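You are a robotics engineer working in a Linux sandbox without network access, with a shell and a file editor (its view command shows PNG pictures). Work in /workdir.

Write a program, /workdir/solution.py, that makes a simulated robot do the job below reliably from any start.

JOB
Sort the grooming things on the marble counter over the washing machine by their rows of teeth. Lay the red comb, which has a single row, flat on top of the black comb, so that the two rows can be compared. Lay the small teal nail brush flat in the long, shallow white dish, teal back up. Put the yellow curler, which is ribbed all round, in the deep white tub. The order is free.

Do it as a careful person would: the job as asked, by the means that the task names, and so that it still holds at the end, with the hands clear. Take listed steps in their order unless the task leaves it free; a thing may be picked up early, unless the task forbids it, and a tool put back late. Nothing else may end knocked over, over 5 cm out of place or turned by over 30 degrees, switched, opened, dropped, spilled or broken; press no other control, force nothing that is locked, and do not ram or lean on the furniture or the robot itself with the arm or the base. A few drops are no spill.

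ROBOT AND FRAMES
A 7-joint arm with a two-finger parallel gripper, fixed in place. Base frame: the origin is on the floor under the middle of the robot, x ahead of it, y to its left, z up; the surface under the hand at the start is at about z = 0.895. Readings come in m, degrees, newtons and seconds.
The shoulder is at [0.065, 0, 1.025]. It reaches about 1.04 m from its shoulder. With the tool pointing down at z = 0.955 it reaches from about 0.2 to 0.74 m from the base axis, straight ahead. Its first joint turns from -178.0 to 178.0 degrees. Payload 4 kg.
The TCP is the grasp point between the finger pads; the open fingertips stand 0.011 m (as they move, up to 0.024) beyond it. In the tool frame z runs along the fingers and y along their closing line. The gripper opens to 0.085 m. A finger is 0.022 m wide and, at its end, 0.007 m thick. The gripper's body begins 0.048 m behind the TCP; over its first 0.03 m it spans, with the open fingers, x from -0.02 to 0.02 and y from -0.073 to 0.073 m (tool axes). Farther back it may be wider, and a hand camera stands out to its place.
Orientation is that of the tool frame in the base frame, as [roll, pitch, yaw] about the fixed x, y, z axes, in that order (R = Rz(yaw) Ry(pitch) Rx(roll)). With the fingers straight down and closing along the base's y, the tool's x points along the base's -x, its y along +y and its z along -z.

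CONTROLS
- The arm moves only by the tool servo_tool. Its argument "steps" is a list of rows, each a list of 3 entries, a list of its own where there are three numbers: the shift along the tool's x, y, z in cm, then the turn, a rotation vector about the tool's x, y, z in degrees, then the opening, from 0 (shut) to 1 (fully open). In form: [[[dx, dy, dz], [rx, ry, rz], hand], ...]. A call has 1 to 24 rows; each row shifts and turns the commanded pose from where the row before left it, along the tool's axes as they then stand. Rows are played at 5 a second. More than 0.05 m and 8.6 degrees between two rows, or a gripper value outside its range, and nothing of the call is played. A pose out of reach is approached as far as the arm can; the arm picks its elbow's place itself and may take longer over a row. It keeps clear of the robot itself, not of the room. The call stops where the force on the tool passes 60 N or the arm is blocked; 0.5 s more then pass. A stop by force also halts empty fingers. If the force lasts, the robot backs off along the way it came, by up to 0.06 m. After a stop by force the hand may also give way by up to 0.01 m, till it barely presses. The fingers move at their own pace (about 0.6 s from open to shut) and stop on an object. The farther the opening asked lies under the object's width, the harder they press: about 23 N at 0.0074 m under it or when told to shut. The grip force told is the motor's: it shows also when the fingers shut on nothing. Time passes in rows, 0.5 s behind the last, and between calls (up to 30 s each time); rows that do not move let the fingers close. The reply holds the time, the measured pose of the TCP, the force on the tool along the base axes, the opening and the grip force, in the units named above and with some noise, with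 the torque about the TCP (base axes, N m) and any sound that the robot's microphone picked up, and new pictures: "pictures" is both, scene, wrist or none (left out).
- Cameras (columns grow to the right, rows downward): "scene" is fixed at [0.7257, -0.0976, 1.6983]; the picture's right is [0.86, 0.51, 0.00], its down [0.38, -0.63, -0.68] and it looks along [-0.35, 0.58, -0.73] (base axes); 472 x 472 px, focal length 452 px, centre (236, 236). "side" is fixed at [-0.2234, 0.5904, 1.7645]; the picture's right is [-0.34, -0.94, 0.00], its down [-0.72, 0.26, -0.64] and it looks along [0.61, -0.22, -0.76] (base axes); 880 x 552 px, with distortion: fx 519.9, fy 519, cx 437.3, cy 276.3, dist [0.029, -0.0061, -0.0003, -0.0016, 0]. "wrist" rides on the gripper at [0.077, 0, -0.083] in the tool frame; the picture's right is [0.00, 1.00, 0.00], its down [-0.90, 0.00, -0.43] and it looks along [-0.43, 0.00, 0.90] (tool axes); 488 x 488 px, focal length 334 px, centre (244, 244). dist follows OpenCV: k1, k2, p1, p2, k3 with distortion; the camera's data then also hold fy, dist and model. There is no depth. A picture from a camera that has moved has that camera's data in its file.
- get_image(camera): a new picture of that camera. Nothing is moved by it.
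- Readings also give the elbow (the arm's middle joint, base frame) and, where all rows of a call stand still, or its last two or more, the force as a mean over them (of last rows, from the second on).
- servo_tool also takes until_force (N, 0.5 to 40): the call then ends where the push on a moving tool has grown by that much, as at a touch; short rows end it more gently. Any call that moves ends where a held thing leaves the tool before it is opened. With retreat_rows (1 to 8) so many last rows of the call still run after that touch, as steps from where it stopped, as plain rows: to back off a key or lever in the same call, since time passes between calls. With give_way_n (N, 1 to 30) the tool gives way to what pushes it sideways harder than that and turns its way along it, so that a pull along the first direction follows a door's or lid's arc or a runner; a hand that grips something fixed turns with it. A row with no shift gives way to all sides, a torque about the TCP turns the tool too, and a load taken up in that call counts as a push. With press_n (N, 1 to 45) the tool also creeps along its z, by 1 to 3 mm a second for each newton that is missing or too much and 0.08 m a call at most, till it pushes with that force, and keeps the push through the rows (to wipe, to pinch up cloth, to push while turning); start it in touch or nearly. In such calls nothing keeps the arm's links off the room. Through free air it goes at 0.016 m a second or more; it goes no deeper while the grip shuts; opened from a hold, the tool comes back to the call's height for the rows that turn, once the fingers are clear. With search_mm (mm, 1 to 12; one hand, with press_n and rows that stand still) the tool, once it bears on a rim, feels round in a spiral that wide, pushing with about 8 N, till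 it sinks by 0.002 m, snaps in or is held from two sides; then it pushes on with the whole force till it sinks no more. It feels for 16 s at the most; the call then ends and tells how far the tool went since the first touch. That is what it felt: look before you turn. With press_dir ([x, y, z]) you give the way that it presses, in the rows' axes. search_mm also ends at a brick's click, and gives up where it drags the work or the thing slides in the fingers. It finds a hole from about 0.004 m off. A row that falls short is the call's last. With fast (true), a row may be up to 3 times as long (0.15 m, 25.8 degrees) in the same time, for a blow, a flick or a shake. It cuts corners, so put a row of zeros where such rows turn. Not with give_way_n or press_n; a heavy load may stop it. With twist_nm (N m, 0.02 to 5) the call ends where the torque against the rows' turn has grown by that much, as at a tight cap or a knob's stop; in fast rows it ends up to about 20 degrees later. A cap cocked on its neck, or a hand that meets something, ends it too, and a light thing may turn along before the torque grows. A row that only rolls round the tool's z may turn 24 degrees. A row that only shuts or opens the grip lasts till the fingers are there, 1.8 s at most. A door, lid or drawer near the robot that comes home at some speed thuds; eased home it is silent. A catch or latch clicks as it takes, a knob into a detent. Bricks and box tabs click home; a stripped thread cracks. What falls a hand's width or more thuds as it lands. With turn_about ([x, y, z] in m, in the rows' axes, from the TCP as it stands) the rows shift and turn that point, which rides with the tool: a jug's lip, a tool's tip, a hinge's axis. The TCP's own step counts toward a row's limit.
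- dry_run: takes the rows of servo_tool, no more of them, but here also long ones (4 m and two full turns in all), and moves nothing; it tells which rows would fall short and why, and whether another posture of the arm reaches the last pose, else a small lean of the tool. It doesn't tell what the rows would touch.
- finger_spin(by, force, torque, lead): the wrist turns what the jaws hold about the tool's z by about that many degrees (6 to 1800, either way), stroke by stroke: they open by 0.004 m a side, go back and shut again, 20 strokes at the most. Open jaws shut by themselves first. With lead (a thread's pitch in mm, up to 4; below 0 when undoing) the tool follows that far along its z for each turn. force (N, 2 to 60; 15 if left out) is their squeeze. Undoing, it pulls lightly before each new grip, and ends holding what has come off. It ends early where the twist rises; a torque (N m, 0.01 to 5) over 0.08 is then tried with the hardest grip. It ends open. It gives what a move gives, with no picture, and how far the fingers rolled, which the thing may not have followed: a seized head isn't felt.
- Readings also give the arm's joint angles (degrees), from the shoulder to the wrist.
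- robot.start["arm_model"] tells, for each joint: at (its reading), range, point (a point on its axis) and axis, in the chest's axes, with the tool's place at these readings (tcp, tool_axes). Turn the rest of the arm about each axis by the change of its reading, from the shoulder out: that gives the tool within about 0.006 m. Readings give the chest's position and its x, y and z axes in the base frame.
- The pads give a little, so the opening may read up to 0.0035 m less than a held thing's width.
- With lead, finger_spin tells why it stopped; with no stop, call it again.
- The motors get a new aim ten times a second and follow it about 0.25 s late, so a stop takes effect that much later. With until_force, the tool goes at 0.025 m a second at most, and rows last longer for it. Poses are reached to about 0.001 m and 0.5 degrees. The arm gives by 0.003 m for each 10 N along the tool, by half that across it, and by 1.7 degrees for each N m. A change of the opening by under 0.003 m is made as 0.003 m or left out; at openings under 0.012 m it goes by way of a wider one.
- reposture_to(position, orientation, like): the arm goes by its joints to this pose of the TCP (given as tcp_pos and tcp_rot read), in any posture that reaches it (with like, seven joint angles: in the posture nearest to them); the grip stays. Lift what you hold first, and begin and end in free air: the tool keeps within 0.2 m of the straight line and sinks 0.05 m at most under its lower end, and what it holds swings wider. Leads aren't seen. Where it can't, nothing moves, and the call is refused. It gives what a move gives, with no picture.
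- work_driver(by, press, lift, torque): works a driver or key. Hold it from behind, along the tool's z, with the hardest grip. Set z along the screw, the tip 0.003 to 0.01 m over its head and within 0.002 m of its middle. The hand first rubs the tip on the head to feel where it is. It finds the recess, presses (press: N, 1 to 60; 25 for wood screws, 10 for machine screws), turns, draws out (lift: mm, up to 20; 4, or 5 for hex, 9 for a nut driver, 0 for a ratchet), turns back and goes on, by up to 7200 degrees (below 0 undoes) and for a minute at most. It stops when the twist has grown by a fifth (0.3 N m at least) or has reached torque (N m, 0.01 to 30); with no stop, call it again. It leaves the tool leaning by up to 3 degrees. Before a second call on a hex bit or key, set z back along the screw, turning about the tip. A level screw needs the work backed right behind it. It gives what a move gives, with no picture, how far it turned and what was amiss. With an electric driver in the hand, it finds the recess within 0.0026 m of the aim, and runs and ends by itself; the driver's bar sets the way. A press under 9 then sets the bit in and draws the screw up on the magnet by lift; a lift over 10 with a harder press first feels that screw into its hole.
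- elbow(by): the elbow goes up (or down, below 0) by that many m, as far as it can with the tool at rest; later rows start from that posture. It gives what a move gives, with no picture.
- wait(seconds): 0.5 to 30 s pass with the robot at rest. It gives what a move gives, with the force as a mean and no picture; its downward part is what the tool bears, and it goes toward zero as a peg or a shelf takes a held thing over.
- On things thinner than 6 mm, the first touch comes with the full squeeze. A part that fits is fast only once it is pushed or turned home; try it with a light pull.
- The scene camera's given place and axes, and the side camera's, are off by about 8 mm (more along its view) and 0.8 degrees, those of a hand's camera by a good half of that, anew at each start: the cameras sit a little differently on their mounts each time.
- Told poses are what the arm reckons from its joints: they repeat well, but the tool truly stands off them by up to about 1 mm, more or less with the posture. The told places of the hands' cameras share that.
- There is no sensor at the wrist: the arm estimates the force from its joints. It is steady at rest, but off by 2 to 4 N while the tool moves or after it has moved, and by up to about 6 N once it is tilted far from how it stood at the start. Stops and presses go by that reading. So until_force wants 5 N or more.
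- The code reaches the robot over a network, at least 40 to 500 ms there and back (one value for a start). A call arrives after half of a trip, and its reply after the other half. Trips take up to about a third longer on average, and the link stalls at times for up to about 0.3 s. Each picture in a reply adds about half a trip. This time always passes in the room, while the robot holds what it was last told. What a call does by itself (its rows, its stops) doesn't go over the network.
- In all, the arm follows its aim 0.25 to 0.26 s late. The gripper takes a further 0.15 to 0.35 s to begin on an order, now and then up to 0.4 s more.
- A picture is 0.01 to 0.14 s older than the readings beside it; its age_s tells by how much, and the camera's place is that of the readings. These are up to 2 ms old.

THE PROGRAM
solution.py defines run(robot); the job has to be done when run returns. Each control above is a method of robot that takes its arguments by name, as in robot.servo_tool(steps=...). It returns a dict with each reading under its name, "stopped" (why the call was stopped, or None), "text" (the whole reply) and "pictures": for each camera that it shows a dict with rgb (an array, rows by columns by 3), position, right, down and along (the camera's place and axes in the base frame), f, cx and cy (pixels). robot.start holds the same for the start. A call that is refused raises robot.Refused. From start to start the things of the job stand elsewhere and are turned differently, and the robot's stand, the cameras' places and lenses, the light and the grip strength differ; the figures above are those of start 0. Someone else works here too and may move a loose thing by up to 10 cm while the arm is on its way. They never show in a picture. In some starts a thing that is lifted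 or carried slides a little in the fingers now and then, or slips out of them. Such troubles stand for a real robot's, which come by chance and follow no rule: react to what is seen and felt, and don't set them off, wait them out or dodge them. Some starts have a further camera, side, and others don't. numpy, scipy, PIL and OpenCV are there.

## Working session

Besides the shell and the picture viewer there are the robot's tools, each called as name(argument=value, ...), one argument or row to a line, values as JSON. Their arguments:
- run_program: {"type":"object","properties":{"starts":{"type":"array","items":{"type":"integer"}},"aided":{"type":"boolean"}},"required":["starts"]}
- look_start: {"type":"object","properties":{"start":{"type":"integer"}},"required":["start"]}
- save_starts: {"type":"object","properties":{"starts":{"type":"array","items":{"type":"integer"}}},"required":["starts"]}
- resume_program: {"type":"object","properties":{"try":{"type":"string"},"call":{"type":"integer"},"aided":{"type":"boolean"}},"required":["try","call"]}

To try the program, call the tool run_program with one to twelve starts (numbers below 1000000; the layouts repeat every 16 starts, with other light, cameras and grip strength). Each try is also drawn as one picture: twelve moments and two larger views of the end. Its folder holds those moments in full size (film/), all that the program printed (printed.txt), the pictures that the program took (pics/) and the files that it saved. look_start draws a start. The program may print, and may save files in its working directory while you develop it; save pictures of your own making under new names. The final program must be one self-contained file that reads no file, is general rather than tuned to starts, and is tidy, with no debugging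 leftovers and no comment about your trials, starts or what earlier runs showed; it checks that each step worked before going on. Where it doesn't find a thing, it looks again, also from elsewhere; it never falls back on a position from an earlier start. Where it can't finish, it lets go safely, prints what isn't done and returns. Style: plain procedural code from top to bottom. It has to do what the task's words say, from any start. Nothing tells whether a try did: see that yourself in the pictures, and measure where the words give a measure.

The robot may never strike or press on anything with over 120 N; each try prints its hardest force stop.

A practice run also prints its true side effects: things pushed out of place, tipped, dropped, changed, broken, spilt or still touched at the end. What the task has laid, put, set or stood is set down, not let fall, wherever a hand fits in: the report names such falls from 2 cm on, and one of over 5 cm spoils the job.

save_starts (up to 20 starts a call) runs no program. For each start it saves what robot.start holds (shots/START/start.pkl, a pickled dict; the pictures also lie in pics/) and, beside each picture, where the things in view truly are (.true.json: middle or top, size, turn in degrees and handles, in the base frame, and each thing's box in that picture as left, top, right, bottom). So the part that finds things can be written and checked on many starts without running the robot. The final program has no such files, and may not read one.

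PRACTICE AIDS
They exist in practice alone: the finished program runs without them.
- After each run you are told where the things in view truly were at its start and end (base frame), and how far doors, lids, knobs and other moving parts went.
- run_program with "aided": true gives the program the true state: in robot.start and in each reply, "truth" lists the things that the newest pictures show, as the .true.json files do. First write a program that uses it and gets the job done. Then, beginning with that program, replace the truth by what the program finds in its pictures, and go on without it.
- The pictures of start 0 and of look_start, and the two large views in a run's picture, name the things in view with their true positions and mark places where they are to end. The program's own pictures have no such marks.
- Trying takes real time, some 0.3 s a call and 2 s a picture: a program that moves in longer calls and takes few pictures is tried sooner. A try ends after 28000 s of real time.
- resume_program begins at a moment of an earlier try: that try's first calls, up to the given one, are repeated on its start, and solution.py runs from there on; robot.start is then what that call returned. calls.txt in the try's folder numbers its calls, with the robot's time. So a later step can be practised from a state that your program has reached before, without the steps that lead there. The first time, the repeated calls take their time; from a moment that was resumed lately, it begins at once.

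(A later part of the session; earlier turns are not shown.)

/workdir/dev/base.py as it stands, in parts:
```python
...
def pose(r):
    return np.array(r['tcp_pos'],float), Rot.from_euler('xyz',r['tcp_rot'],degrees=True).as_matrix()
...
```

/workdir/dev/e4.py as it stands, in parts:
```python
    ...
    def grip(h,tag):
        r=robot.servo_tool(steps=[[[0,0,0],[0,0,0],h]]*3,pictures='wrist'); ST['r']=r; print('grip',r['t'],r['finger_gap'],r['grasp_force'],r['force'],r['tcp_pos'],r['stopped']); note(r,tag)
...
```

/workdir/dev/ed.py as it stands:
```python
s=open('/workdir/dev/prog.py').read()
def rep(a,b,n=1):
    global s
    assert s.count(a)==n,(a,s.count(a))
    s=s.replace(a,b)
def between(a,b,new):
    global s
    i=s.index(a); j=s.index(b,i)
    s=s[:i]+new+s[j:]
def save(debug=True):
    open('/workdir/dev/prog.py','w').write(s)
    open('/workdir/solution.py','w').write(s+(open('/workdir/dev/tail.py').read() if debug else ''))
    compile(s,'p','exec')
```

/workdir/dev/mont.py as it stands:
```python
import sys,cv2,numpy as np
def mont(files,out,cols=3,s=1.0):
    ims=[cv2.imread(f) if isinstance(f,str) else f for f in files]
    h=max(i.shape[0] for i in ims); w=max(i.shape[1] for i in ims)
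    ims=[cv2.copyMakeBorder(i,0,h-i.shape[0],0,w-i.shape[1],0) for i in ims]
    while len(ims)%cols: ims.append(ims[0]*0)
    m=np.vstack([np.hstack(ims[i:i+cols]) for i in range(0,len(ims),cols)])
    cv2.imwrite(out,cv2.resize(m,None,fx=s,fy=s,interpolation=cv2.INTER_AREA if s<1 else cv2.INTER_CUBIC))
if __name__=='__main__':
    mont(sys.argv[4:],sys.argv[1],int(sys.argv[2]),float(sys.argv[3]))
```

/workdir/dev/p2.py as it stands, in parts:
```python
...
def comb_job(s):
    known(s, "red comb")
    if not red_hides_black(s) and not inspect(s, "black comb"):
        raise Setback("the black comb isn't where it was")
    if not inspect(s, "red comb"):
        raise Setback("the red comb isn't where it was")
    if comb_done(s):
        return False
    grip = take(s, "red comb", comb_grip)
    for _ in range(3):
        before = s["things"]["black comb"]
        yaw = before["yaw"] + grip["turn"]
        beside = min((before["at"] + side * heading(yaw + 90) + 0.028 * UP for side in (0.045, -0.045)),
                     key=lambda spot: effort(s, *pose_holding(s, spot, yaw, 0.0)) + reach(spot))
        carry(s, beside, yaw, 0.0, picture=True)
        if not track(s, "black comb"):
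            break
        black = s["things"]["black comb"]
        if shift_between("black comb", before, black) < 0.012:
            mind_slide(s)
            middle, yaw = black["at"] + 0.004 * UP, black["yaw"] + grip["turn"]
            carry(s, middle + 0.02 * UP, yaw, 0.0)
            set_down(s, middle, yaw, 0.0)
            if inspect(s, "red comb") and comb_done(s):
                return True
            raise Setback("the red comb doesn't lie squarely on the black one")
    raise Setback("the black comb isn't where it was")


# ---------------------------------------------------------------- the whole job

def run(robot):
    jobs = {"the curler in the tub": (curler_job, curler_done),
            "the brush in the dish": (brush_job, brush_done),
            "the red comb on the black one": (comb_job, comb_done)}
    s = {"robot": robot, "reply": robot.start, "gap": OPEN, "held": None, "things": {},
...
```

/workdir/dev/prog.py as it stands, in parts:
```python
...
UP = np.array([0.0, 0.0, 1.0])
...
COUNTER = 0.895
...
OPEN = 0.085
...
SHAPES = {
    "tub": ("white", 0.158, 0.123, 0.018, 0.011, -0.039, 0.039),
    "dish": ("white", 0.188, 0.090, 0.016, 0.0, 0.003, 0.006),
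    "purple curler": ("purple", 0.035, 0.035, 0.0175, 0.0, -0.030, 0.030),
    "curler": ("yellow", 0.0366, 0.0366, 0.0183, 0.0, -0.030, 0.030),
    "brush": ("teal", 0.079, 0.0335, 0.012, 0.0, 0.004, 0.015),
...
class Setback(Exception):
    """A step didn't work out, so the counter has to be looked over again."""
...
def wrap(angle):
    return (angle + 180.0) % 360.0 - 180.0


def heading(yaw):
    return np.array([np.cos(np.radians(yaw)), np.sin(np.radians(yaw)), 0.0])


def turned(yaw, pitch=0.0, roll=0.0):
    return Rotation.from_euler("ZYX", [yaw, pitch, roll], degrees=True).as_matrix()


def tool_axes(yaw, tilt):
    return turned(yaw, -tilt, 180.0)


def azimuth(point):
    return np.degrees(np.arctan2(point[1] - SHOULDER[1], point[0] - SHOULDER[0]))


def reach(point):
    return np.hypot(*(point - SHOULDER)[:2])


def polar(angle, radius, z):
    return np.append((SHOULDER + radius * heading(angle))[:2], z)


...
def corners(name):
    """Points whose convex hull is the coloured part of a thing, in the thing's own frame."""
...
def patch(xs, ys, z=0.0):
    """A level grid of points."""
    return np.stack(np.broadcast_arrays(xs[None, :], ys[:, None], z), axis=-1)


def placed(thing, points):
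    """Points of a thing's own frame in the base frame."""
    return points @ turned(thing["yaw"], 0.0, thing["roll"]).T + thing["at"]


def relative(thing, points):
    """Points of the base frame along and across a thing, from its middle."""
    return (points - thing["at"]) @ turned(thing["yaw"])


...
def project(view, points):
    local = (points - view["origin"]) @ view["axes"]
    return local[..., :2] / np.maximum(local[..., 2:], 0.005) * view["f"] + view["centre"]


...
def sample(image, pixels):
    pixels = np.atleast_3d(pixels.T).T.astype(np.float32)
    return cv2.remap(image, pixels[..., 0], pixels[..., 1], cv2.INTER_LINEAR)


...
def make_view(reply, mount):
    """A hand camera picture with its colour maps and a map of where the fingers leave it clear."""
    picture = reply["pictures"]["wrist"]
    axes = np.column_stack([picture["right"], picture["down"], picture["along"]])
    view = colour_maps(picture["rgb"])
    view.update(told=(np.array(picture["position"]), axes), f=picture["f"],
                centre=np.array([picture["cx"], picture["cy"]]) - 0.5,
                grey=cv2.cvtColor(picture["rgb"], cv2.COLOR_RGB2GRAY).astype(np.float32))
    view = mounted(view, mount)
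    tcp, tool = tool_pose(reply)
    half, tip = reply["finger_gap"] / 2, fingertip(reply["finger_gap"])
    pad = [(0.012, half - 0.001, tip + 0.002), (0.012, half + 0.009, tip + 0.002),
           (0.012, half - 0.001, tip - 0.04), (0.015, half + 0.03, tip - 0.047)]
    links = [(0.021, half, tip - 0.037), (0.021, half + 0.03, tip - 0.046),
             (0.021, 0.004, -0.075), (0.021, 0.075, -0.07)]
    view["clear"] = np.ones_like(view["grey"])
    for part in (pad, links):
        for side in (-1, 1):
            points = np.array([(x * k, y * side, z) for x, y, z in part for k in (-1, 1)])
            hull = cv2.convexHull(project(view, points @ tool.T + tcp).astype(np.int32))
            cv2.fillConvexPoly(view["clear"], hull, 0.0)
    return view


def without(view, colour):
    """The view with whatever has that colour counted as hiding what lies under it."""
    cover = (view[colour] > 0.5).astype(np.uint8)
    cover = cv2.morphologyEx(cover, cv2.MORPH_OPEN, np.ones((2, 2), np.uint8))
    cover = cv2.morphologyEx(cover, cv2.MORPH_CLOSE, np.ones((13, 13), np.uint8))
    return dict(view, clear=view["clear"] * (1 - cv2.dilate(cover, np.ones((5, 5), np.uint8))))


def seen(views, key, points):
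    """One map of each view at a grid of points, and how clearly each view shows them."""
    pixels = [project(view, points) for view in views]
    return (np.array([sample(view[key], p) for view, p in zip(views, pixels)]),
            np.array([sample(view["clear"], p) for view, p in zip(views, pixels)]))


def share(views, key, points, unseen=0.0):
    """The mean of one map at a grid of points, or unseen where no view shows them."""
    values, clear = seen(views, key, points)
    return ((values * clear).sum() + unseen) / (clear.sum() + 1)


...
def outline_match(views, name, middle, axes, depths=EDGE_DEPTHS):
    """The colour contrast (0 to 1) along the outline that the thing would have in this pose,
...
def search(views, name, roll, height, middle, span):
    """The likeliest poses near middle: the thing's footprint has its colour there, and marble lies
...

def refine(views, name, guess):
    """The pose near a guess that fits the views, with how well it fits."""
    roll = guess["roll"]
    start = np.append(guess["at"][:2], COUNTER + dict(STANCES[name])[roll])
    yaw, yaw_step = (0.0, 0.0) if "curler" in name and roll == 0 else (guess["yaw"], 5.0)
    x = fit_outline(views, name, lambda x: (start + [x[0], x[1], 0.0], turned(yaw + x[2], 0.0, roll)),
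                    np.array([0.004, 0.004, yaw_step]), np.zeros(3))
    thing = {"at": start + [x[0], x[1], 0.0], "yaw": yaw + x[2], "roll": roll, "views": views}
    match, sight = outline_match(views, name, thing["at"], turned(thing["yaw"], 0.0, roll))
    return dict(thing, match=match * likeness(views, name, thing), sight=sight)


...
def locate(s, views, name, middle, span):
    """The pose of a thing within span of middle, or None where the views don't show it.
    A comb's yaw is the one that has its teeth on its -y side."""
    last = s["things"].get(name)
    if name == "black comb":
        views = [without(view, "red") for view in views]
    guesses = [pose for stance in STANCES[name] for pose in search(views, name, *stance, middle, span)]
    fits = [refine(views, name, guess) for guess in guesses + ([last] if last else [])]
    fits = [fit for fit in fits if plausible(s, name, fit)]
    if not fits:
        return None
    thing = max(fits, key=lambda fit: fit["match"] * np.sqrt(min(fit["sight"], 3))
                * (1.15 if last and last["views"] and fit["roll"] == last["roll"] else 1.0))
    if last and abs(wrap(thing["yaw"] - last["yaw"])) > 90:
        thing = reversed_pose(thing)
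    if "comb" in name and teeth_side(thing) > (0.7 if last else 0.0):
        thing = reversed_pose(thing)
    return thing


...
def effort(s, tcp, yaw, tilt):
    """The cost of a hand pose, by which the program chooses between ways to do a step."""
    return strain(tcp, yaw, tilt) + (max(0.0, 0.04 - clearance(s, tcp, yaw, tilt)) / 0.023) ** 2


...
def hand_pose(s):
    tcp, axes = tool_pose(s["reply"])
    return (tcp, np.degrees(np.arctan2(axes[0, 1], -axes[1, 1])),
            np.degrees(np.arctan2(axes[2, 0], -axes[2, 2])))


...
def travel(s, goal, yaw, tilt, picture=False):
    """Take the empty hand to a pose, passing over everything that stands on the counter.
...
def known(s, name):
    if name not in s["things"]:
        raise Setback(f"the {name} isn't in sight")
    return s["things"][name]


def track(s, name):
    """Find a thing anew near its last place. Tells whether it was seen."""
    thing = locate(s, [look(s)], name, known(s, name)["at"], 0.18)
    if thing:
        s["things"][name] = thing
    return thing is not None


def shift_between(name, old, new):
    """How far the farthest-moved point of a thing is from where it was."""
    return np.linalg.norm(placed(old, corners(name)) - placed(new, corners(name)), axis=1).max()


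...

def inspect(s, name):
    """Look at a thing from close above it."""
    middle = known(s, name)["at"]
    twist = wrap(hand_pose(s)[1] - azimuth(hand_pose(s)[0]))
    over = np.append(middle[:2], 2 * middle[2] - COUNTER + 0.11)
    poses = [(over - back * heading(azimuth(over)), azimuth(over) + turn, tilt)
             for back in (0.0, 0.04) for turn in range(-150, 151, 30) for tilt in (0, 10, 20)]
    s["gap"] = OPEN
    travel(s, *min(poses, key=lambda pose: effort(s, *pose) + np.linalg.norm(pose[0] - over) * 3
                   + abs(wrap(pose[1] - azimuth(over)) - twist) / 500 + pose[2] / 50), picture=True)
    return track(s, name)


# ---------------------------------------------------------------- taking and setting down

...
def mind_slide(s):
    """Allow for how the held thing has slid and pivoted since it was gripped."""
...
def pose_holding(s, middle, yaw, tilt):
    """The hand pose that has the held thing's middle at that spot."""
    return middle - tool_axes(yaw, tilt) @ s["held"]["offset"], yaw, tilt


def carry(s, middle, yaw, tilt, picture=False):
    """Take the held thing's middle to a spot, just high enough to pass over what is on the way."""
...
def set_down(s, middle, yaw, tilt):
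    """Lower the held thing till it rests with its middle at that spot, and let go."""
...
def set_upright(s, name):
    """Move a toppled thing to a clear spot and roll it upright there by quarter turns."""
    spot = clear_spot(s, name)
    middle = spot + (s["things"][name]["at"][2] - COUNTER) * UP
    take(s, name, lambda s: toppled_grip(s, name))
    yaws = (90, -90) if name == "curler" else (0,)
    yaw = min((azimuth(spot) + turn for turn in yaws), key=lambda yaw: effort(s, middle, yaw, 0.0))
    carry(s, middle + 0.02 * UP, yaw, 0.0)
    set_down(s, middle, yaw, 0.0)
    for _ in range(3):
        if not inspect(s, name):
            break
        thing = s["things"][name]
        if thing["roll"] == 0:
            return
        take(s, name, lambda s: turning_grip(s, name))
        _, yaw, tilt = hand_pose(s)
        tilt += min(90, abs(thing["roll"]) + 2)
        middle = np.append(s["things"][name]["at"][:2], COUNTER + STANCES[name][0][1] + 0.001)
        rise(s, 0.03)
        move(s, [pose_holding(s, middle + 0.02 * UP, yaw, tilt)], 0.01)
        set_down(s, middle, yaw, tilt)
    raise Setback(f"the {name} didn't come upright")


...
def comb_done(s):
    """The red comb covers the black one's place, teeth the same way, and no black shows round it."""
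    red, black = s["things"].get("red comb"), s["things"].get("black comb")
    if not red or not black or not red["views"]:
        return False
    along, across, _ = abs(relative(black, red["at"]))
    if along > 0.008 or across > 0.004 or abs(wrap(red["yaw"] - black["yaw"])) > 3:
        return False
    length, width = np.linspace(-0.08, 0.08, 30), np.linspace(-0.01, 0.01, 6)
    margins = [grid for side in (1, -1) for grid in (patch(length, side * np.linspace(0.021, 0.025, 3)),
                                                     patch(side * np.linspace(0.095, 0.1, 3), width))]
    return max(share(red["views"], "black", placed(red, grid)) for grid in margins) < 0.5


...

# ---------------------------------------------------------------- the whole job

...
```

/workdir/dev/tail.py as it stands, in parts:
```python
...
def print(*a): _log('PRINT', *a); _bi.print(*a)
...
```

View /tmp/m63.png

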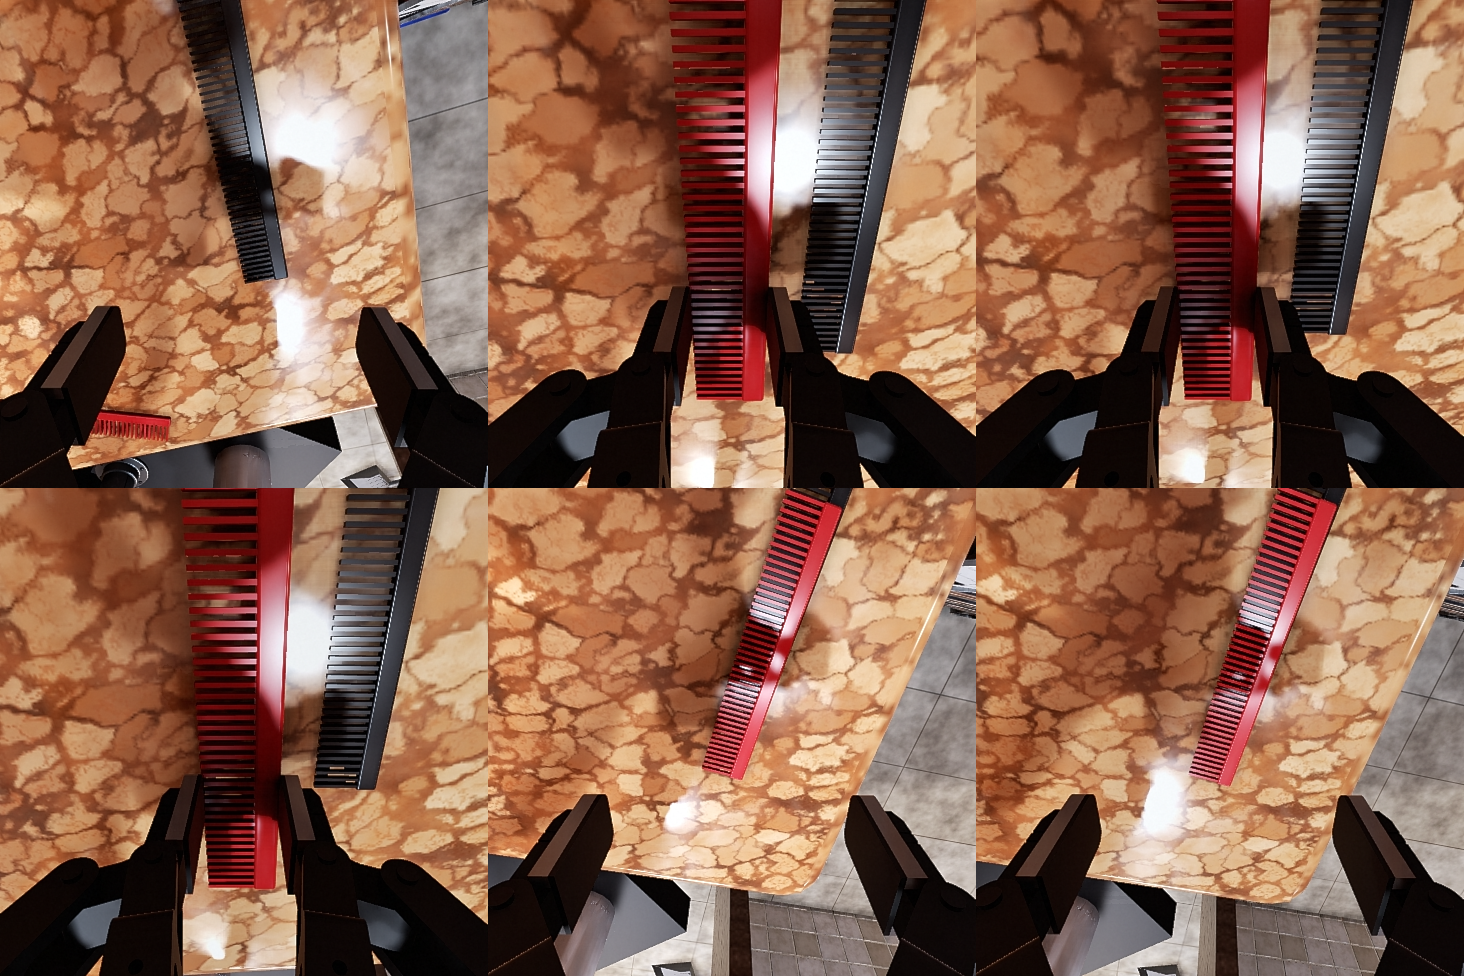

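View /tmp/m62.png

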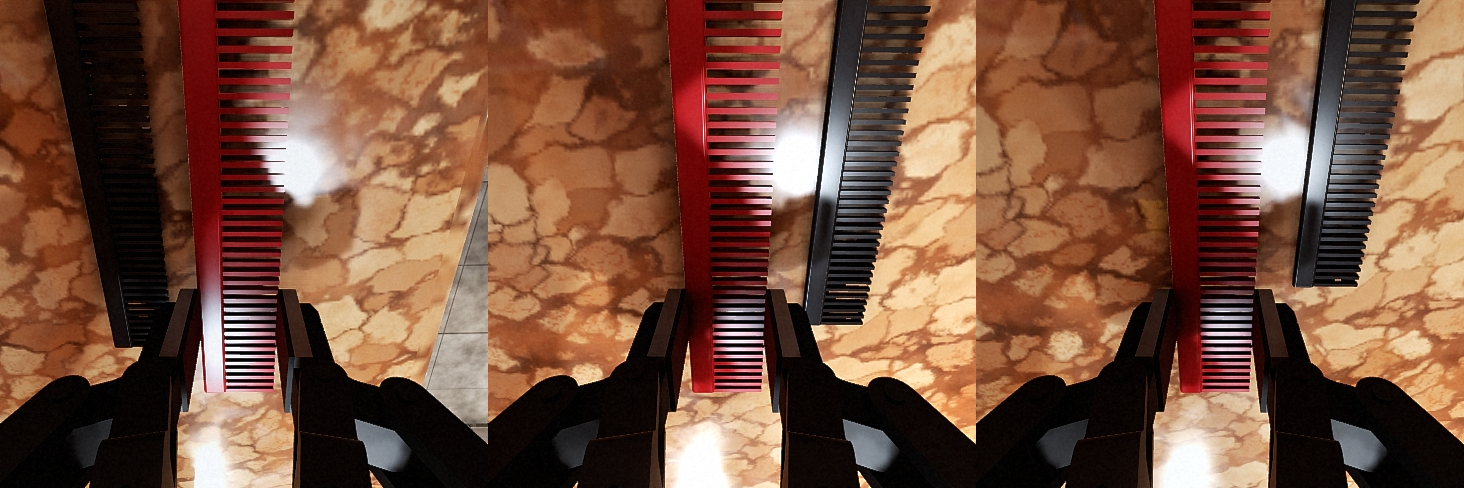

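```bash
cd /workdir; ls runs/016_start63; ls runs | tr '\n' ' '; cat > dev/t10.py <<'E'
import pickle,sys,glob,re,numpy as np
sys.path.insert(0,'/workdir/dev')
import prog as P
R,m,f=pickle.load(open('/workdir/runs/016_start63/log2.pkl','rb'))
true={'at':np.array([0.5305,0.2503,0.897]),'yaw':-140.0,'roll':0}
for i in (21,30,31,32):
    v=[P.without(P.make_view(R[i],m),'red')]
    out=[]
    for d in np.arange(-0.012,0.05,0.004):
        mm,ss=P.outline_match(v,'black comb',true['at']+d*P.heading(-140),P.turned(-140))
        out.append(f'{d*1000:.0f}:{mm:.2f}/{ss:.2f}')
    print(i,' '.join(out))
E
python3 dev/t10.py
```

```text
calls.txt
film
film.png
log2.pkl
pics
printed.txt
solution.py
trace.txt
002_start0 002_start9 003_start1 003_start12 003_start15 003_start2 003_start5 003_start9 005_start0 006_start19 006_start20 006_start22 006_start23 006_start24 006_start25 006_start26 006_start27 006_start29 006_start30 007_start29 008_start48 009_start49 009_start50 009_start51 009_start52 009_start53 009_start54 009_start55 009_start56 010_start54 011_start54 012_start54 013_start49 013_start52 013_start57 014_start49 014_start51 014_start53 015_start51 016_start58 016_start59 016_start60 016_start61 016_start62 016_start63 21 -12:0.66/0.77 -8:0.67/0.79 -4:0.69/0.82 0:0.72/0.85 4:0.68/0.88 8:0.65/0.91 12:0.61/0.97 16:0.57/1.00 20:0.56/1.00 24:0.54/1.00 28:0.53/1.00 32:0.50/1.00 36:0.48/1.00 40:0.49/1.00 44:0.48/1.00 48:0.48/1.00
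30 -12:0.60/0.57 -8:0.60/0.59 -4:0.60/0.60 0:0.62/0.62 4:0.60/0.63 8:0.61/0.65 12:0.60/0.66 16:0.60/0.68 20:0.60/0.74 24:0.54/0.76 28:0.54/0.74 32:0.53/0.72 36:0.51/0.70 40:0.51/0.69 44:0.50/0.67 48:0.50/0.65
31 -12:0.57/0.53 -8:0.58/0.55 -4:0.60/0.56 0:0.59/0.58 4:0.59/0.59 8:0.59/0.60 12:0.59/0.62 16:0.59/0.64 20:0.59/0.65 24:0.58/0.67 28:0.59/0.68 32:0.58/0.75 36:0.52/0.76 40:0.51/0.75 44:0.50/0.73 48:0.51/0.71
32 -12:0.58/0.46 -8:0.57/0.48 -4:0.59/0.50 0:0.62/0.50 4:0.61/0.52 8:0.58/0.53 12:0.59/0.55 16:0.59/0.56 20:0.58/0.58 24:0.59/0.59 28:0.60/0.60 32:0.59/0.62 36:0.58/0.63 40:0.58/0.66 44:0.58/0.67 48:0.58/0.68
```

```bash
cd /workdir/dev; cp prog.py prog_016.py; python3 - <<'E'
from ed import *
rep('''def refine(views, name, guess):
''','''def between_ends(views, name, comb):
    """The comb's middle, shifted along its length to where its colour gives way to marble."""
    length = np.arange(-0.17, 0.1705, 0.001)
    strip = placed(comb, patch(length, np.linspace(-0.0125, 0.0125, 12), 0.002))
    (colour, clear), (marble, _) = seen(views, SHAPES[name][0], strip), seen(views, "marble", strip)
    shown = clear.mean(axis=1)
    present = (colour * clear).max(axis=1) - np.where(clear > 0.5, marble, 1.0).min(axis=1)
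    evidence = (present * shown * (shown > 0.25)).sum(axis=0)
    score = np.convolve(evidence, np.ones(round(SHAPES[name][1] / 0.001)), "same") - 20 * abs(length)
    return placed(comb, np.array([length[score.argmax()], 0.0, 0.0]))


def refine(views, name, guess):
''')
rep('''    thing = {"at": start + [x[0], x[1], 0.0], "yaw": yaw + x[2], "roll": roll, "views": views}
''','''    thing = {"at": start + [x[0], x[1], 0.0], "yaw": yaw + x[2], "roll": roll, "views": views}
    if "comb" in name:
        thing["at"] = between_ends(views, name, thing)
''')
rep('''key=lambda fit: fit["match"] * np.sqrt(min(fit["sight"], 3))''','''key=lambda fit: fit["match"] * np.sqrt(min(fit["sight"], len(views) / 2))''')
save()
E
cat > t11.py <<'E'
import pickle,sys,glob,re,numpy as np, importlib
sys.path.insert(0,'/workdir/dev')
import prog as P, prog_016 as Q
from multiprocessing import Pool
def one(d):
    try: R,m,f=pickle.load(open(d+'/log2.pkl','rb'))
    except Exception: return ''
    T=open(d+'/trace.txt').read().split('\n')
    if len(R)<8 or 'survey' not in R[0]['tag']: return ''
    s={'things':{},'free':f}
    views=[P.make_view(r,m) for r in R[:6]]
    ref={}; out=[d[-11:]]
    for n in ('red comb','black comb'):
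        a=P.locate(s,views,n,P.polar(50,.55,0),.48); b=Q.locate(s,views,n,P.polar(50,.55,0),.48)
        ref[n]=a; out.append(f"{n[:3]} {np.round(a['at'][:2],4)} old{P.relative(a,b['at'])[0]*1000:.0f}")
    pic=None; o=[]
    for l in T:
        if l.startswith('t'):
            k=re.search(r'PIC(\d+)',l); pic=int(k[1]) if k else None; tag=l.split()[1]
        k=re.search(r'-> (red comb|black comb) ',l)
        if k and pic is not None and 'survey' not in tag:
            n=k[1]; v=[P.make_view(R[pic],m)]; e=[]
            for M in (Q,P):
                t=M.locate({'things':{n:ref[n]},'free':f},v,n,ref[n]['at'],.18)
                e.append(None if t is None else P.relative(ref[n],t['at'])[:2]*1000)
            if e[1] is not None and abs(e[1][1])>15: continue
            o.append(f"{n[0]}{pic}{tag.split('>')[1][:2]}:"+'/'.join('--' if x is None else f'{x[0]:.0f}' for x in e))
    return ' '.join(out)+'\n    '+' '.join(o)
if __name__=='__main__':
    ds=sorted(glob.glob('/workdir/runs/00[89]_*')+glob.glob('/workdir/runs/01[3-9]_*'))
    with Pool(4) as p:
        for o in p.map(one,ds):
            if o: print(o)
E
nproc; OMP_NUM_THREADS=1 python3 t11.py
```

```text
2
008_start48 red [0.3492 0.3903] old-0 bla [0.5451 0.2534] old1
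    b21in:1/1 r22in:-0/-0 r23ta:-1/-0 r24ta:-1/0 r25ta:-1/-1 b27ca:1/1
009_start49 red [0.3603 0.3489] old0 bla [0.5315 0.3272] old0
    b23in:0/0 r24in:0/0 r25ta:0/0 r26ta:0/-1 r27ta:1/-0 b29ca:1/1
009_start50 red [0.1777 0.2941] old-0 bla [0.423  0.3172] old0
    b21in:0/0 r22in:0/0 r23ta:-0/-0 r24ta:0/1 b31ca:-0/-0 r32in:--/--
009_start51 red [0.3091 0.434 ] old-0 bla [0.4577 0.3831] old0
    b21in:0/1 r22in:1/1 r23ta:0/1 r24ta:0/0 r25ta:0/0 b27ca:-0/-0
009_start52 red [0.2284 0.2843] old1 bla [0.4808 0.3394] old-0
    b21in:1/-0 r22in:1/1 r23ta:1/1 r24ta:-0/2 r25ta:1/2 b27ca:2/2 r28in:--/--
009_start53 red [0.3427 0.1935] old-1 bla [0.4967 0.1902] old1
    b21in:1/0 r22in:-1/-1 r23ta:-0/-0 r24ta:-1/1 r25ta:-5/-71 r26ta:-71/-71 r27ta:-70/-71 r28ta:-71/-72 r29ta:-71/-74 b31ca:2/1
009_start54 red [0.3427 0.2448] old0 bla [0.56   0.2979] old0
    b24in:1/1 r25in:-0/-0 r26ta:0/0 r27ta:1/-0 r28ta:0/0 b37in:1/1 r38in:-1/-1 r39ta:-1/-1 r40ta:-0/-1 r41ta:-1/-1 b43ca:1/1
009_start55 red [0.3673 0.3611] old-0 bla [0.4396 0.2858] old0
    b44in:-0/-0 r45in:0/0 r46ta:0/-1 r47ta:0/-1 r48ta:-0/-1 b50ca:0/0
009_start56 red [0.3314 0.3347] old0 bla [0.6171 0.3447] old1
    b23in:1/1 r24in:-0/1 r25ta:-1/-1 r26ta:-0/-0 r27ta:-1/-1 b35in:0/0 b41ca:-0/-1 r42in:--/--
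013_start49 red [0.3603 0.349 ] old0 bla [0.5316 0.3272] old0
    b39in:-0/-0 r40in:0/0 r41ta:-2/-0 r42ta:-0/-0 r43ta:-2/-0 b45ca:-3/-3
013_start52 red [0.2284 0.2843] old1 bla [0.4804 0.3392] old-0
    b54in:1/1 r55in:1/1 r56ta:2/1 r57ta:1/1 r58ta:0/1 b60ca:-0/-0 r61in:--/--
013_start57 red [0.2799 0.3898] old1 bla [0.5656 0.3711] old-1
    b113in:-1/-1 r114in:-0/-0 r115ta:-1/-1 r116ta:-1/-1 r117ta:-1/-1 b119ca:-1/-1 r120in:--/--
014_start49 red [0.3602 0.349 ] old0 bla [0.5315 0.327 ] old0
    b39in:-0/-0 r40in:-0/-0 r41ta:0/0 r42ta:-0/-1 r43ta:0/-1 b45ca:0/0
014_start51 red [0.3095 0.434 ] old-0 bla [0.458  0.3826] old0
    b65in:-1/-1 r66in:-0/-0 r67ta:0/1 r68ta:-0/0 r69ta:-0/0 b71ca:-0/-0
014_start53 red [0.3427 0.1935] old-1 bla [0.4967 0.1902] old1
    b39in:1/0 r40in:-0/-0 r41ta:-0/-0 r42ta:1/1 r43ta:-1/0 b45ca:-2/-2
015_start51 red [0.3094 0.4339] old-0 bla [0.458  0.3828] old0
    b39in:-1/0 r40in:0/0 r41ta:0/1 r42ta:0/0 r43ta:0/0 b45ca:-1/-0
016_start58 red [0.3557 0.2809] old-0 bla [0.4944 0.309 ] old1
    b21in:1/1 r22in:0/0 r23ta:0/0 r24ta:-0/-0 r25ta:1/1 b27ca:1/2
016_start59 red [0.3722 0.1878] old-0 bla [0.4748 0.3706] old1
    b21in:1/1 r22in:0/0 r23ta:1/1 r24ta:0/0 r25ta:1/-0 b27ca:0/0
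016_start60 red [0.3171 0.3369] old0 bla [0.4214 0.3645] old0
    b21in:0/0 r22in:-0/-0 r23ta:1/1 r24ta:-0/1 r25ta:1/1 b27ca:0/1
016_start61 red [0.4315 0.0995] old1 bla [0.5359 0.2211] old-0
    b23in:0/0 r24in:0/1 r25ta:-0/-0 r26ta:-0/-0 r27ta:-0/-0 b29ca:2/1
016_start62 red [0.2849 0.3176] old-1 bla [0.5569 0.3579] old1
    b21in:0/0 r22in:-1/-1 r23ta:-2/-2 r24ta:-2/-1 r25ta:-2/-2 b27ca:-12/1 b28ca:-37/-37 b29ca:0/2 b36in:1/1 r37in:-3/-3 r38ta:-3/-3 r39ta:-2/-2 r40ta:-6/-2 b42ca:1/1 r43in:--/--
016_start63 red [0.2647 0.2749] old0 bla [0.5292 0.2493] old0
    b21in:-2/-1 r22in:0/0 r23ta:-0/-0 r24ta:-0/-1 b30ca:16/16 b31ca:16/16 b32ca:-2/-3 r40in:--/--
```

```bash
cd /workdir/dev; cat > t10.py <<'E'
import pickle,sys,glob,re,numpy as np,cv2
sys.path.insert(0,'/workdir/dev')
import prog as P
from mont import mont
ims=[]
for run,true,idx in (('016_start63',{'at':np.array([0.5305,0.2503,0.897]),'yaw':-140.0,'roll':0},(30,31)),('016_start62',{'at':np.array([0.5571,0.3583,0.897]),'yaw':43.6,'roll':0},(28,))):
  R,m,f=pickle.load(open(f'/workdir/runs/{run}/log2.pkl','rb'))
  for i in idx:
    v=P.without(P.make_view(R[i],m),'red')
    im=R[i]['pictures']['wrist']['rgb'].copy(); im[v['clear']<0.5]=(im[v['clear']<0.5]*0.6+[0,90,0]).astype(np.uint8)
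    ims.append(im[...,::-1].copy())
    for g in P.search([v],'black comb',0,0.002,true['at'],.18)+[true]:
        t=P.refine([v],'black comb',g); print(i,np.round(P.relative(true,g['at'])[:2]*1000),np.round(P.relative(true,t['at'])[:2]*1000),round(t['match'],2),round(t['sight'],2))
mont(ims,'/tmp/m.png',3,1.0)
E
python3 t10.py
```

```text
30 [16. -0.] [13. -0.] 0.64 0.66
30 [0. 0.] [-1. -0.] 0.63 0.61
31 [32. -1.] [29. -1.] 0.64 0.69
31 [0. 0.] [-3. -1.] 0.62 0.57
28 [-39.  -1.] [-38.  -0.] 0.66 0.67
28 [0. 0.] [ 0. -0.] 0.65 0.53
```

View /tmp/m.png

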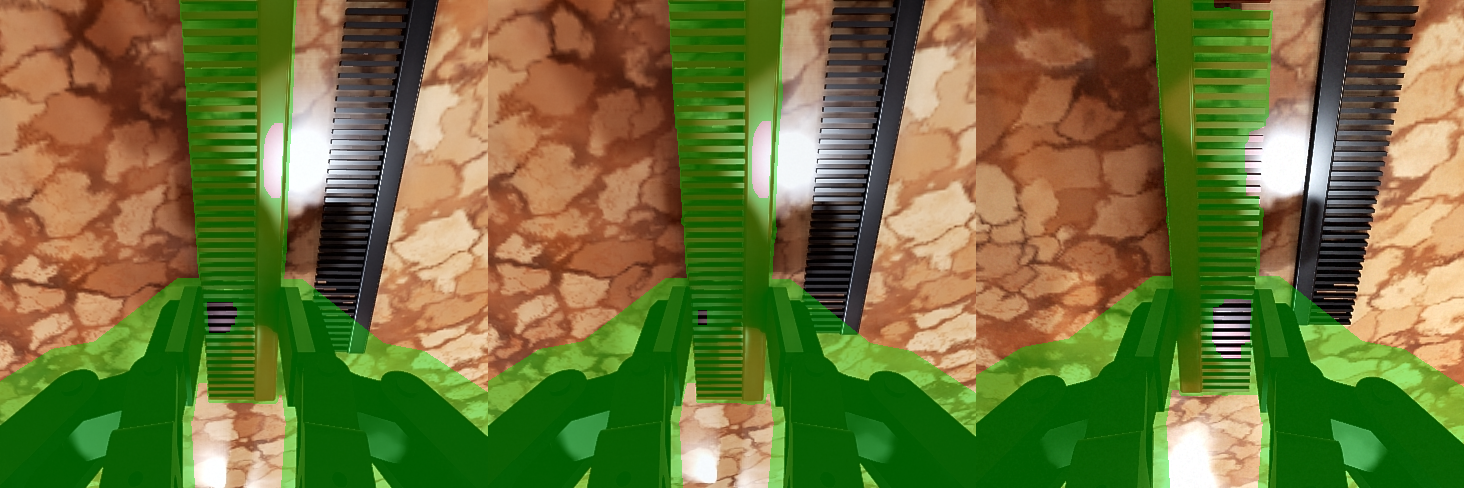

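```bash
cd /workdir/dev; python3 - <<'E'
from ed import *
between('def between_ends(','def refine(','''def between_ends(views, name, comb):
    """The comb's middle, shifted along its length to where its colour gives way to marble.
    Where neither end is in sight, it stays as it is."""
    length = np.arange(-0.17, 0.1705, 0.001)
    strip = placed(comb, patch(length, np.linspace(-0.0125, 0.0125, 12), 0.002))
    (colour, clear), (marble, _) = seen(views, SHAPES[name][0], strip), seen(views, "marble", strip)
    shown = clear.mean(axis=1)
    present = (colour * clear).max(axis=1) - np.where(clear > 0.5, marble, 1.0).min(axis=1)
    evidence = (present * shown * (shown > 0.25)).sum(axis=0)
    score = np.convolve(evidence, np.ones(round(SHAPES[name][1] / 0.001)), "same") - 50 * abs(length)
    return placed(comb, np.array([length[score.argmax()], 0.0, 0.0]))


''')
rep('''        thing["at"] = between_ends(views, name, thing)
''','''        level = placed(thing, relative(thing, start) * [1, 0, 0])
        thing["at"] = between_ends(views, name, dict(thing, at=level))
''')
between('''    thing = max(fits, key=lambda fit: fit["match"] * np.sqrt(min''','''    if last and abs(wrap(thing["yaw"]''','''
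    def merit(fit):
        same_stance = bool(last and last["views"]) and fit["roll"] == last["roll"]
        same_place = same_stance and np.linalg.norm(fit["at"] - last["at"]) < 0.006
        return fit["match"] * np.sqrt(min(fit["sight"], len(views) / 2)) * 1.15 ** (same_stance + same_place)

    thing = max(fits, key=merit)
''')
rep('''    view["clear"] = np.ones_like(view["grey"])
''','''    view.update(hand=(tcp, tool), clear=np.ones_like(view["grey"]))
''')
between('def inspect(s, name):','# ---------------------------------------------------------------- taking','''def framed(s, points, tcp, yaw, tilt):
    """The part of these points that the hand camera would show from a hand pose."""
    view = s["views"][0]
    origin, axes = view["hand"]
    pixels = project(view, (points - tcp) @ tool_axes(yaw, tilt) @ axes.T + origin)
    return sample(view["clear"], pixels).mean()


def inspect(s, name):
    """Look at a thing from close above it, with all of it in the picture."""
    thing = known(s, name)
    twist = wrap(hand_pose(s)[1] - azimuth(hand_pose(s)[0]))
    over = np.append(thing["at"][:2], 2 * thing["at"][2] - COUNTER + 0.11)
    outline = placed(thing, corners(name) * [1.25, 1.25, 1.0])

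    def cost(pose):
        tcp, yaw, tilt = pose
        return (effort(s, *pose) + 3 * np.linalg.norm(tcp - over) + 4 * (1 - framed(s, outline, *pose))
                + abs(wrap(yaw - azimuth(over)) - twist) / 500 + tilt / 50)

    s["gap"] = OPEN
    poses = [(over - back * heading(azimuth(over)), azimuth(over) + turn, tilt)
             for back in (0.0, 0.02, 0.04) for turn in range(-150, 151, 30) for tilt in (0, 10, 20)]
    travel(s, *min(poses, key=cost), picture=True)
    return track(s, name)


''')
rep('''    return max(share(red["views"], "black", placed(red, grid)) for grid in margins) < 0.5''',
'''    return max(share(red["views"], "black", placed(red, grid), unseen=1.0) for grid in margins) < 0.5''')
between('''    for _ in range(3):
        before = s["things"]["black comb"]''','# ---------------------------------------------------------------- the whole job','''    black = s["things"]["black comb"]
    yaw = black["yaw"] + grip["turn"]
    beside = min((black["at"] + side * heading(yaw + 90) + 0.028 * UP for side in (0.05, -0.05)),
                 key=lambda spot: effort(s, *pose_holding(s, spot, yaw, 0.0)) + reach(spot))
    carry(s, beside, yaw, 0.0, picture=True)
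    if not track(s, "black comb") or shift_between("black comb", black, s["things"]["black comb"]) > 0.008:
        raise Setback("the black comb isn't where it was")
    s["things"]["black comb"] = black  # that look was the clearer one
    mind_slide(s)
    middle = black["at"] + 0.004 * UP
    carry(s, middle + 0.02 * UP, yaw, 0.0)
    set_down(s, middle, yaw, 0.0)
    if not inspect(s, "red comb") or not comb_done(s):
        raise Setback("the red comb doesn't lie squarely on the black one")
    return True


''')
save()
E
OMP_NUM_THREADS=1 python3 t11.py | grep -v red; python3 t10.py
```

```text
    b21in:2/1 r22in:-0/0 r23ta:-2/-1 r24ta:-1/0 r25ta:-1/-1 b27ca:1/1
    b23in:-1/-1 r24in:0/-0 r25ta:0/-0 r26ta:0/-1 r27ta:1/-0 b29ca:-0/-1
    b21in:1/1 r22in:1/0 r23ta:0/1 r24ta:1/1 b31ca:0/1 r32in:--/--
    b21in:0/1 r22in:0/1 r23ta:-0/0 r24ta:-0/-0 r25ta:-0/0 b27ca:-1/0
    b21in:1/0 r22in:1/2 r23ta:1/1 r24ta:0/2 r25ta:1/2 b27ca:2/0 r28in:--/--
    b21in:1/0 r22in:-1/-1 r23ta:-1/0 r24ta:-1/1 r25ta:-3/-71 r26ta:-71/-71 r27ta:-71/-72 r28ta:-71/-71 r29ta:-71/-73 b31ca:1/-0
    b24in:1/1 r25in:-0/0 r26ta:0/-0 r27ta:0/-0 r28ta:0/0 b37in:1/1 r38in:-1/-1 r39ta:-1/-1 r40ta:-1/-1 r41ta:-1/-1 b43ca:2/1
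    b44in:-1/-1 r45in:-0/0 r46ta:0/-1 r47ta:0/0 r48ta:-0/-1 b50ca:-0/-0
    b23in:-0/0 r24in:-1/-0 r25ta:-1/-0 r26ta:-1/0 r27ta:-1/0 b35in:-1/-0 b41ca:-1/-2 r42in:--/--
    b39in:-0/0 r40in:0/0 r41ta:-2/0 r42ta:-0/-0 r43ta:-2/-1 b45ca:-3/-15
    b54in:0/1 r55in:2/2 r56ta:1/1 r57ta:2/2 r58ta:1/2 b60ca:2/0 r61in:--/--
    b113in:-1/-0 r114in:-1/-0 r115ta:-1/-1 r116ta:-2/-1 r117ta:-1/-1 b119ca:-1/-1 r120in:--/--
    b39in:0/0 r40in:0/-0 r41ta:0/-0 r42ta:0/-1 r43ta:1/-1 b45ca:0/0
    b65in:-1/-1 r66in:-1/0 r67ta:-0/1 r68ta:-1/0 r69ta:-1/-0 b71ca:-1/-0
    b39in:1/-0 r40in:-1/-0 r41ta:-0/0 r42ta:0/1 r43ta:-0/1 b45ca:3/0
    b39in:-1/0 r40in:-0/0 r41ta:-0/1 r42ta:-0/0 r43ta:-1/0 b45ca:-1/-0
    b21in:1/0 r22in:-0/0 r23ta:-0/0 r24ta:-1/0 r25ta:0/0 b27ca:1/2
    b21in:1/1 r22in:-0/-0 r23ta:0/-0 r24ta:0/-1 r25ta:0/-1 b27ca:-0/-1
    b21in:-0/0 r22in:-1/-1 r23ta:0/0 r24ta:-1/0 r25ta:0/0 b27ca:-0/0
    b23in:0/-0 r24in:0/1 r25ta:-1/-1 r26ta:-0/-0 r27ta:-1/-1 b29ca:2/1
    b21in:0/0 r22in:-1/-1 r23ta:-2/-1 r24ta:-2/-1 r25ta:-2/-1 b27ca:-12/0 b28ca:-37/-0 b29ca:0/2 b36in:1/1 r37in:-2/-2 r38ta:-1/-2 r39ta:-3/-2 r40ta:-3/-2 b42ca:1/-0 r43in:--/--
    b21in:-3/-2 r22in:-0/-0 r23ta:-1/-1 r24ta:-2/-2 b30ca:15/16 b31ca:15/0 b32ca:-5/-4 r40in:--/--
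30 [16. -0.] [16. -0.] 0.64 0.68
30 [0. 0.] [ 0. -0.] 0.63 0.62
31 [32. -1.] [30. -1.] 0.63 0.69
31 [0. 0.] [ 0. -1.] 0.62 0.58
28 [-39.  -1.] [-38.  -0.] 0.66 0.68
28 [0. 0.] [ 0. -0.] 0.65 0.54
```

```bash
cd /workdir/dev; cat > t10.py <<'E'
import pickle,sys,glob,re,numpy as np,cv2
sys.path.insert(0,'/workdir/dev')
import prog as P
from mont import mont
ims=[]
for run,idx in (('016_start63',(30,)),('013_start49',(45,))):
  R,m,f=pickle.load(open(f'/workdir/runs/{run}/log2.pkl','rb'))
  true=P.locate({'things':{},'free':f},[P.make_view(r,m) for r in R[:6]],'black comb',P.polar(50,.55,0),.48)
  for i in idx:
    v=P.without(P.make_view(R[i],m),'red')
    im=R[i]['pictures']['wrist']['rgb'].copy(); im[v['clear']<0.5]=(im[v['clear']<0.5]*0.6+[0,90,0]).astype(np.uint8)
    ims.append(im[...,::-1].copy()); ims.append(np.dstack([(v['black']*255).astype(np.uint8),(v['marble']*120).astype(np.uint8),(v['black']*255).astype(np.uint8)]))
    for g in P.search([v],'black comb',0,0.002,true['at'],.18)+[true]:
        t=P.refine([v],'black comb',g); print(i,np.round(P.relative(true,g['at'])[:2]*1000),np.round(P.relative(true,t['at'])[:2]*1000),round(t['match'],2),round(t['sight'],2))
mont(ims,'/tmp/m.png',2,1.0)
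E
python3 t10.py
```

```text
30 [16. -0.] [16. -0.] 0.64 0.68
30 [0. 0.] [ 0. -0.] 0.63 0.63
45 [-15.  -0.] [-15.   0.] 0.81 0.52
45 [0. 0.] [0. 0.] 0.8 0.57
```

View /tmp/m.png

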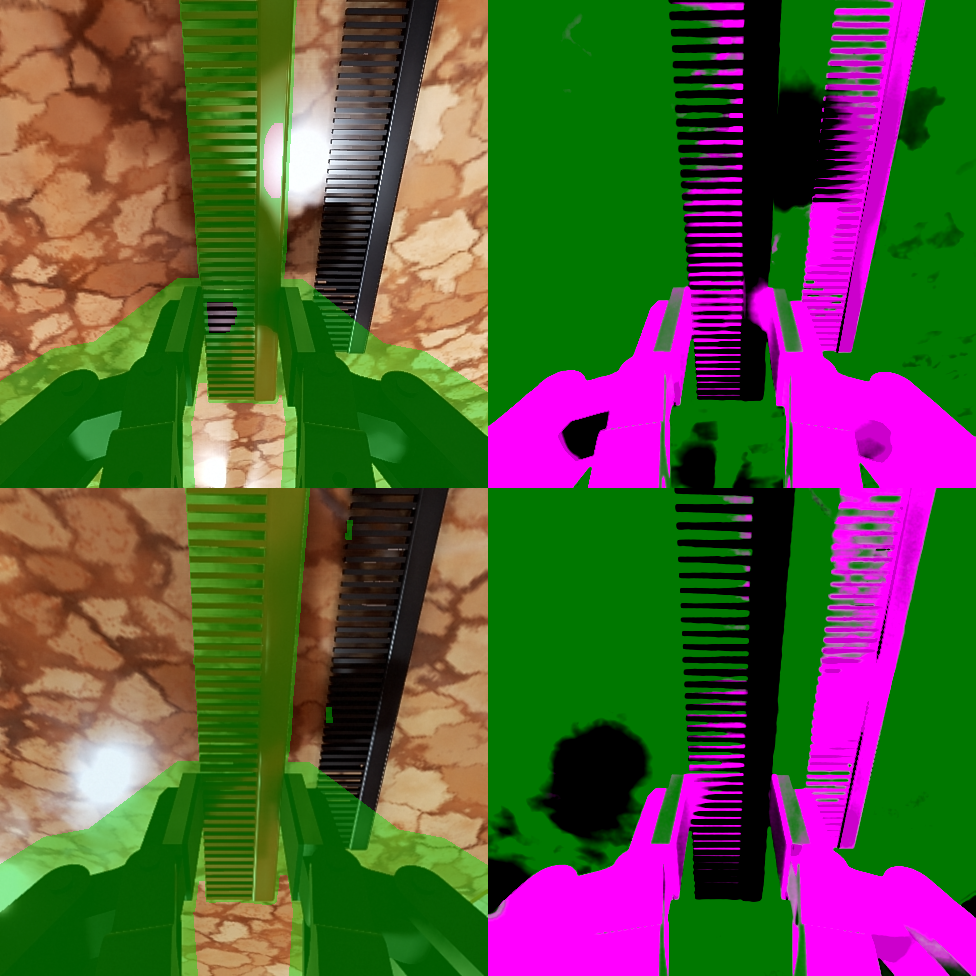

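```bash
cd /workdir/dev; python3 - <<'E'
from ed import *
between('''    def merit(fit):''','''    thing = max(fits, key=merit)''','''    def merit(fit):
        trust = 1.0
        if last and last["views"] and fit["roll"] == last["roll"]:
            trust = 1.3 if np.linalg.norm(fit["at"] - last["at"]) < 0.006 else 1.15
        return trust * fit["match"] * np.sqrt(min(fit["sight"], len(views) / 2))

''')
save()
E
OMP_NUM_THREADS=1 python3 t11.py | grep -v red | grep -oE "[a-z0-9]+:[-0-9]+/-?([4-9]|[0-9][0-9]+)\b" | tr '\n' ' '
```

```text
r25ta:-3/-71 r26ta:-71/-71 r27ta:-71/-72 r28ta:-71/-71 r29ta:-71/-73 b32ca:-5/-4 
```

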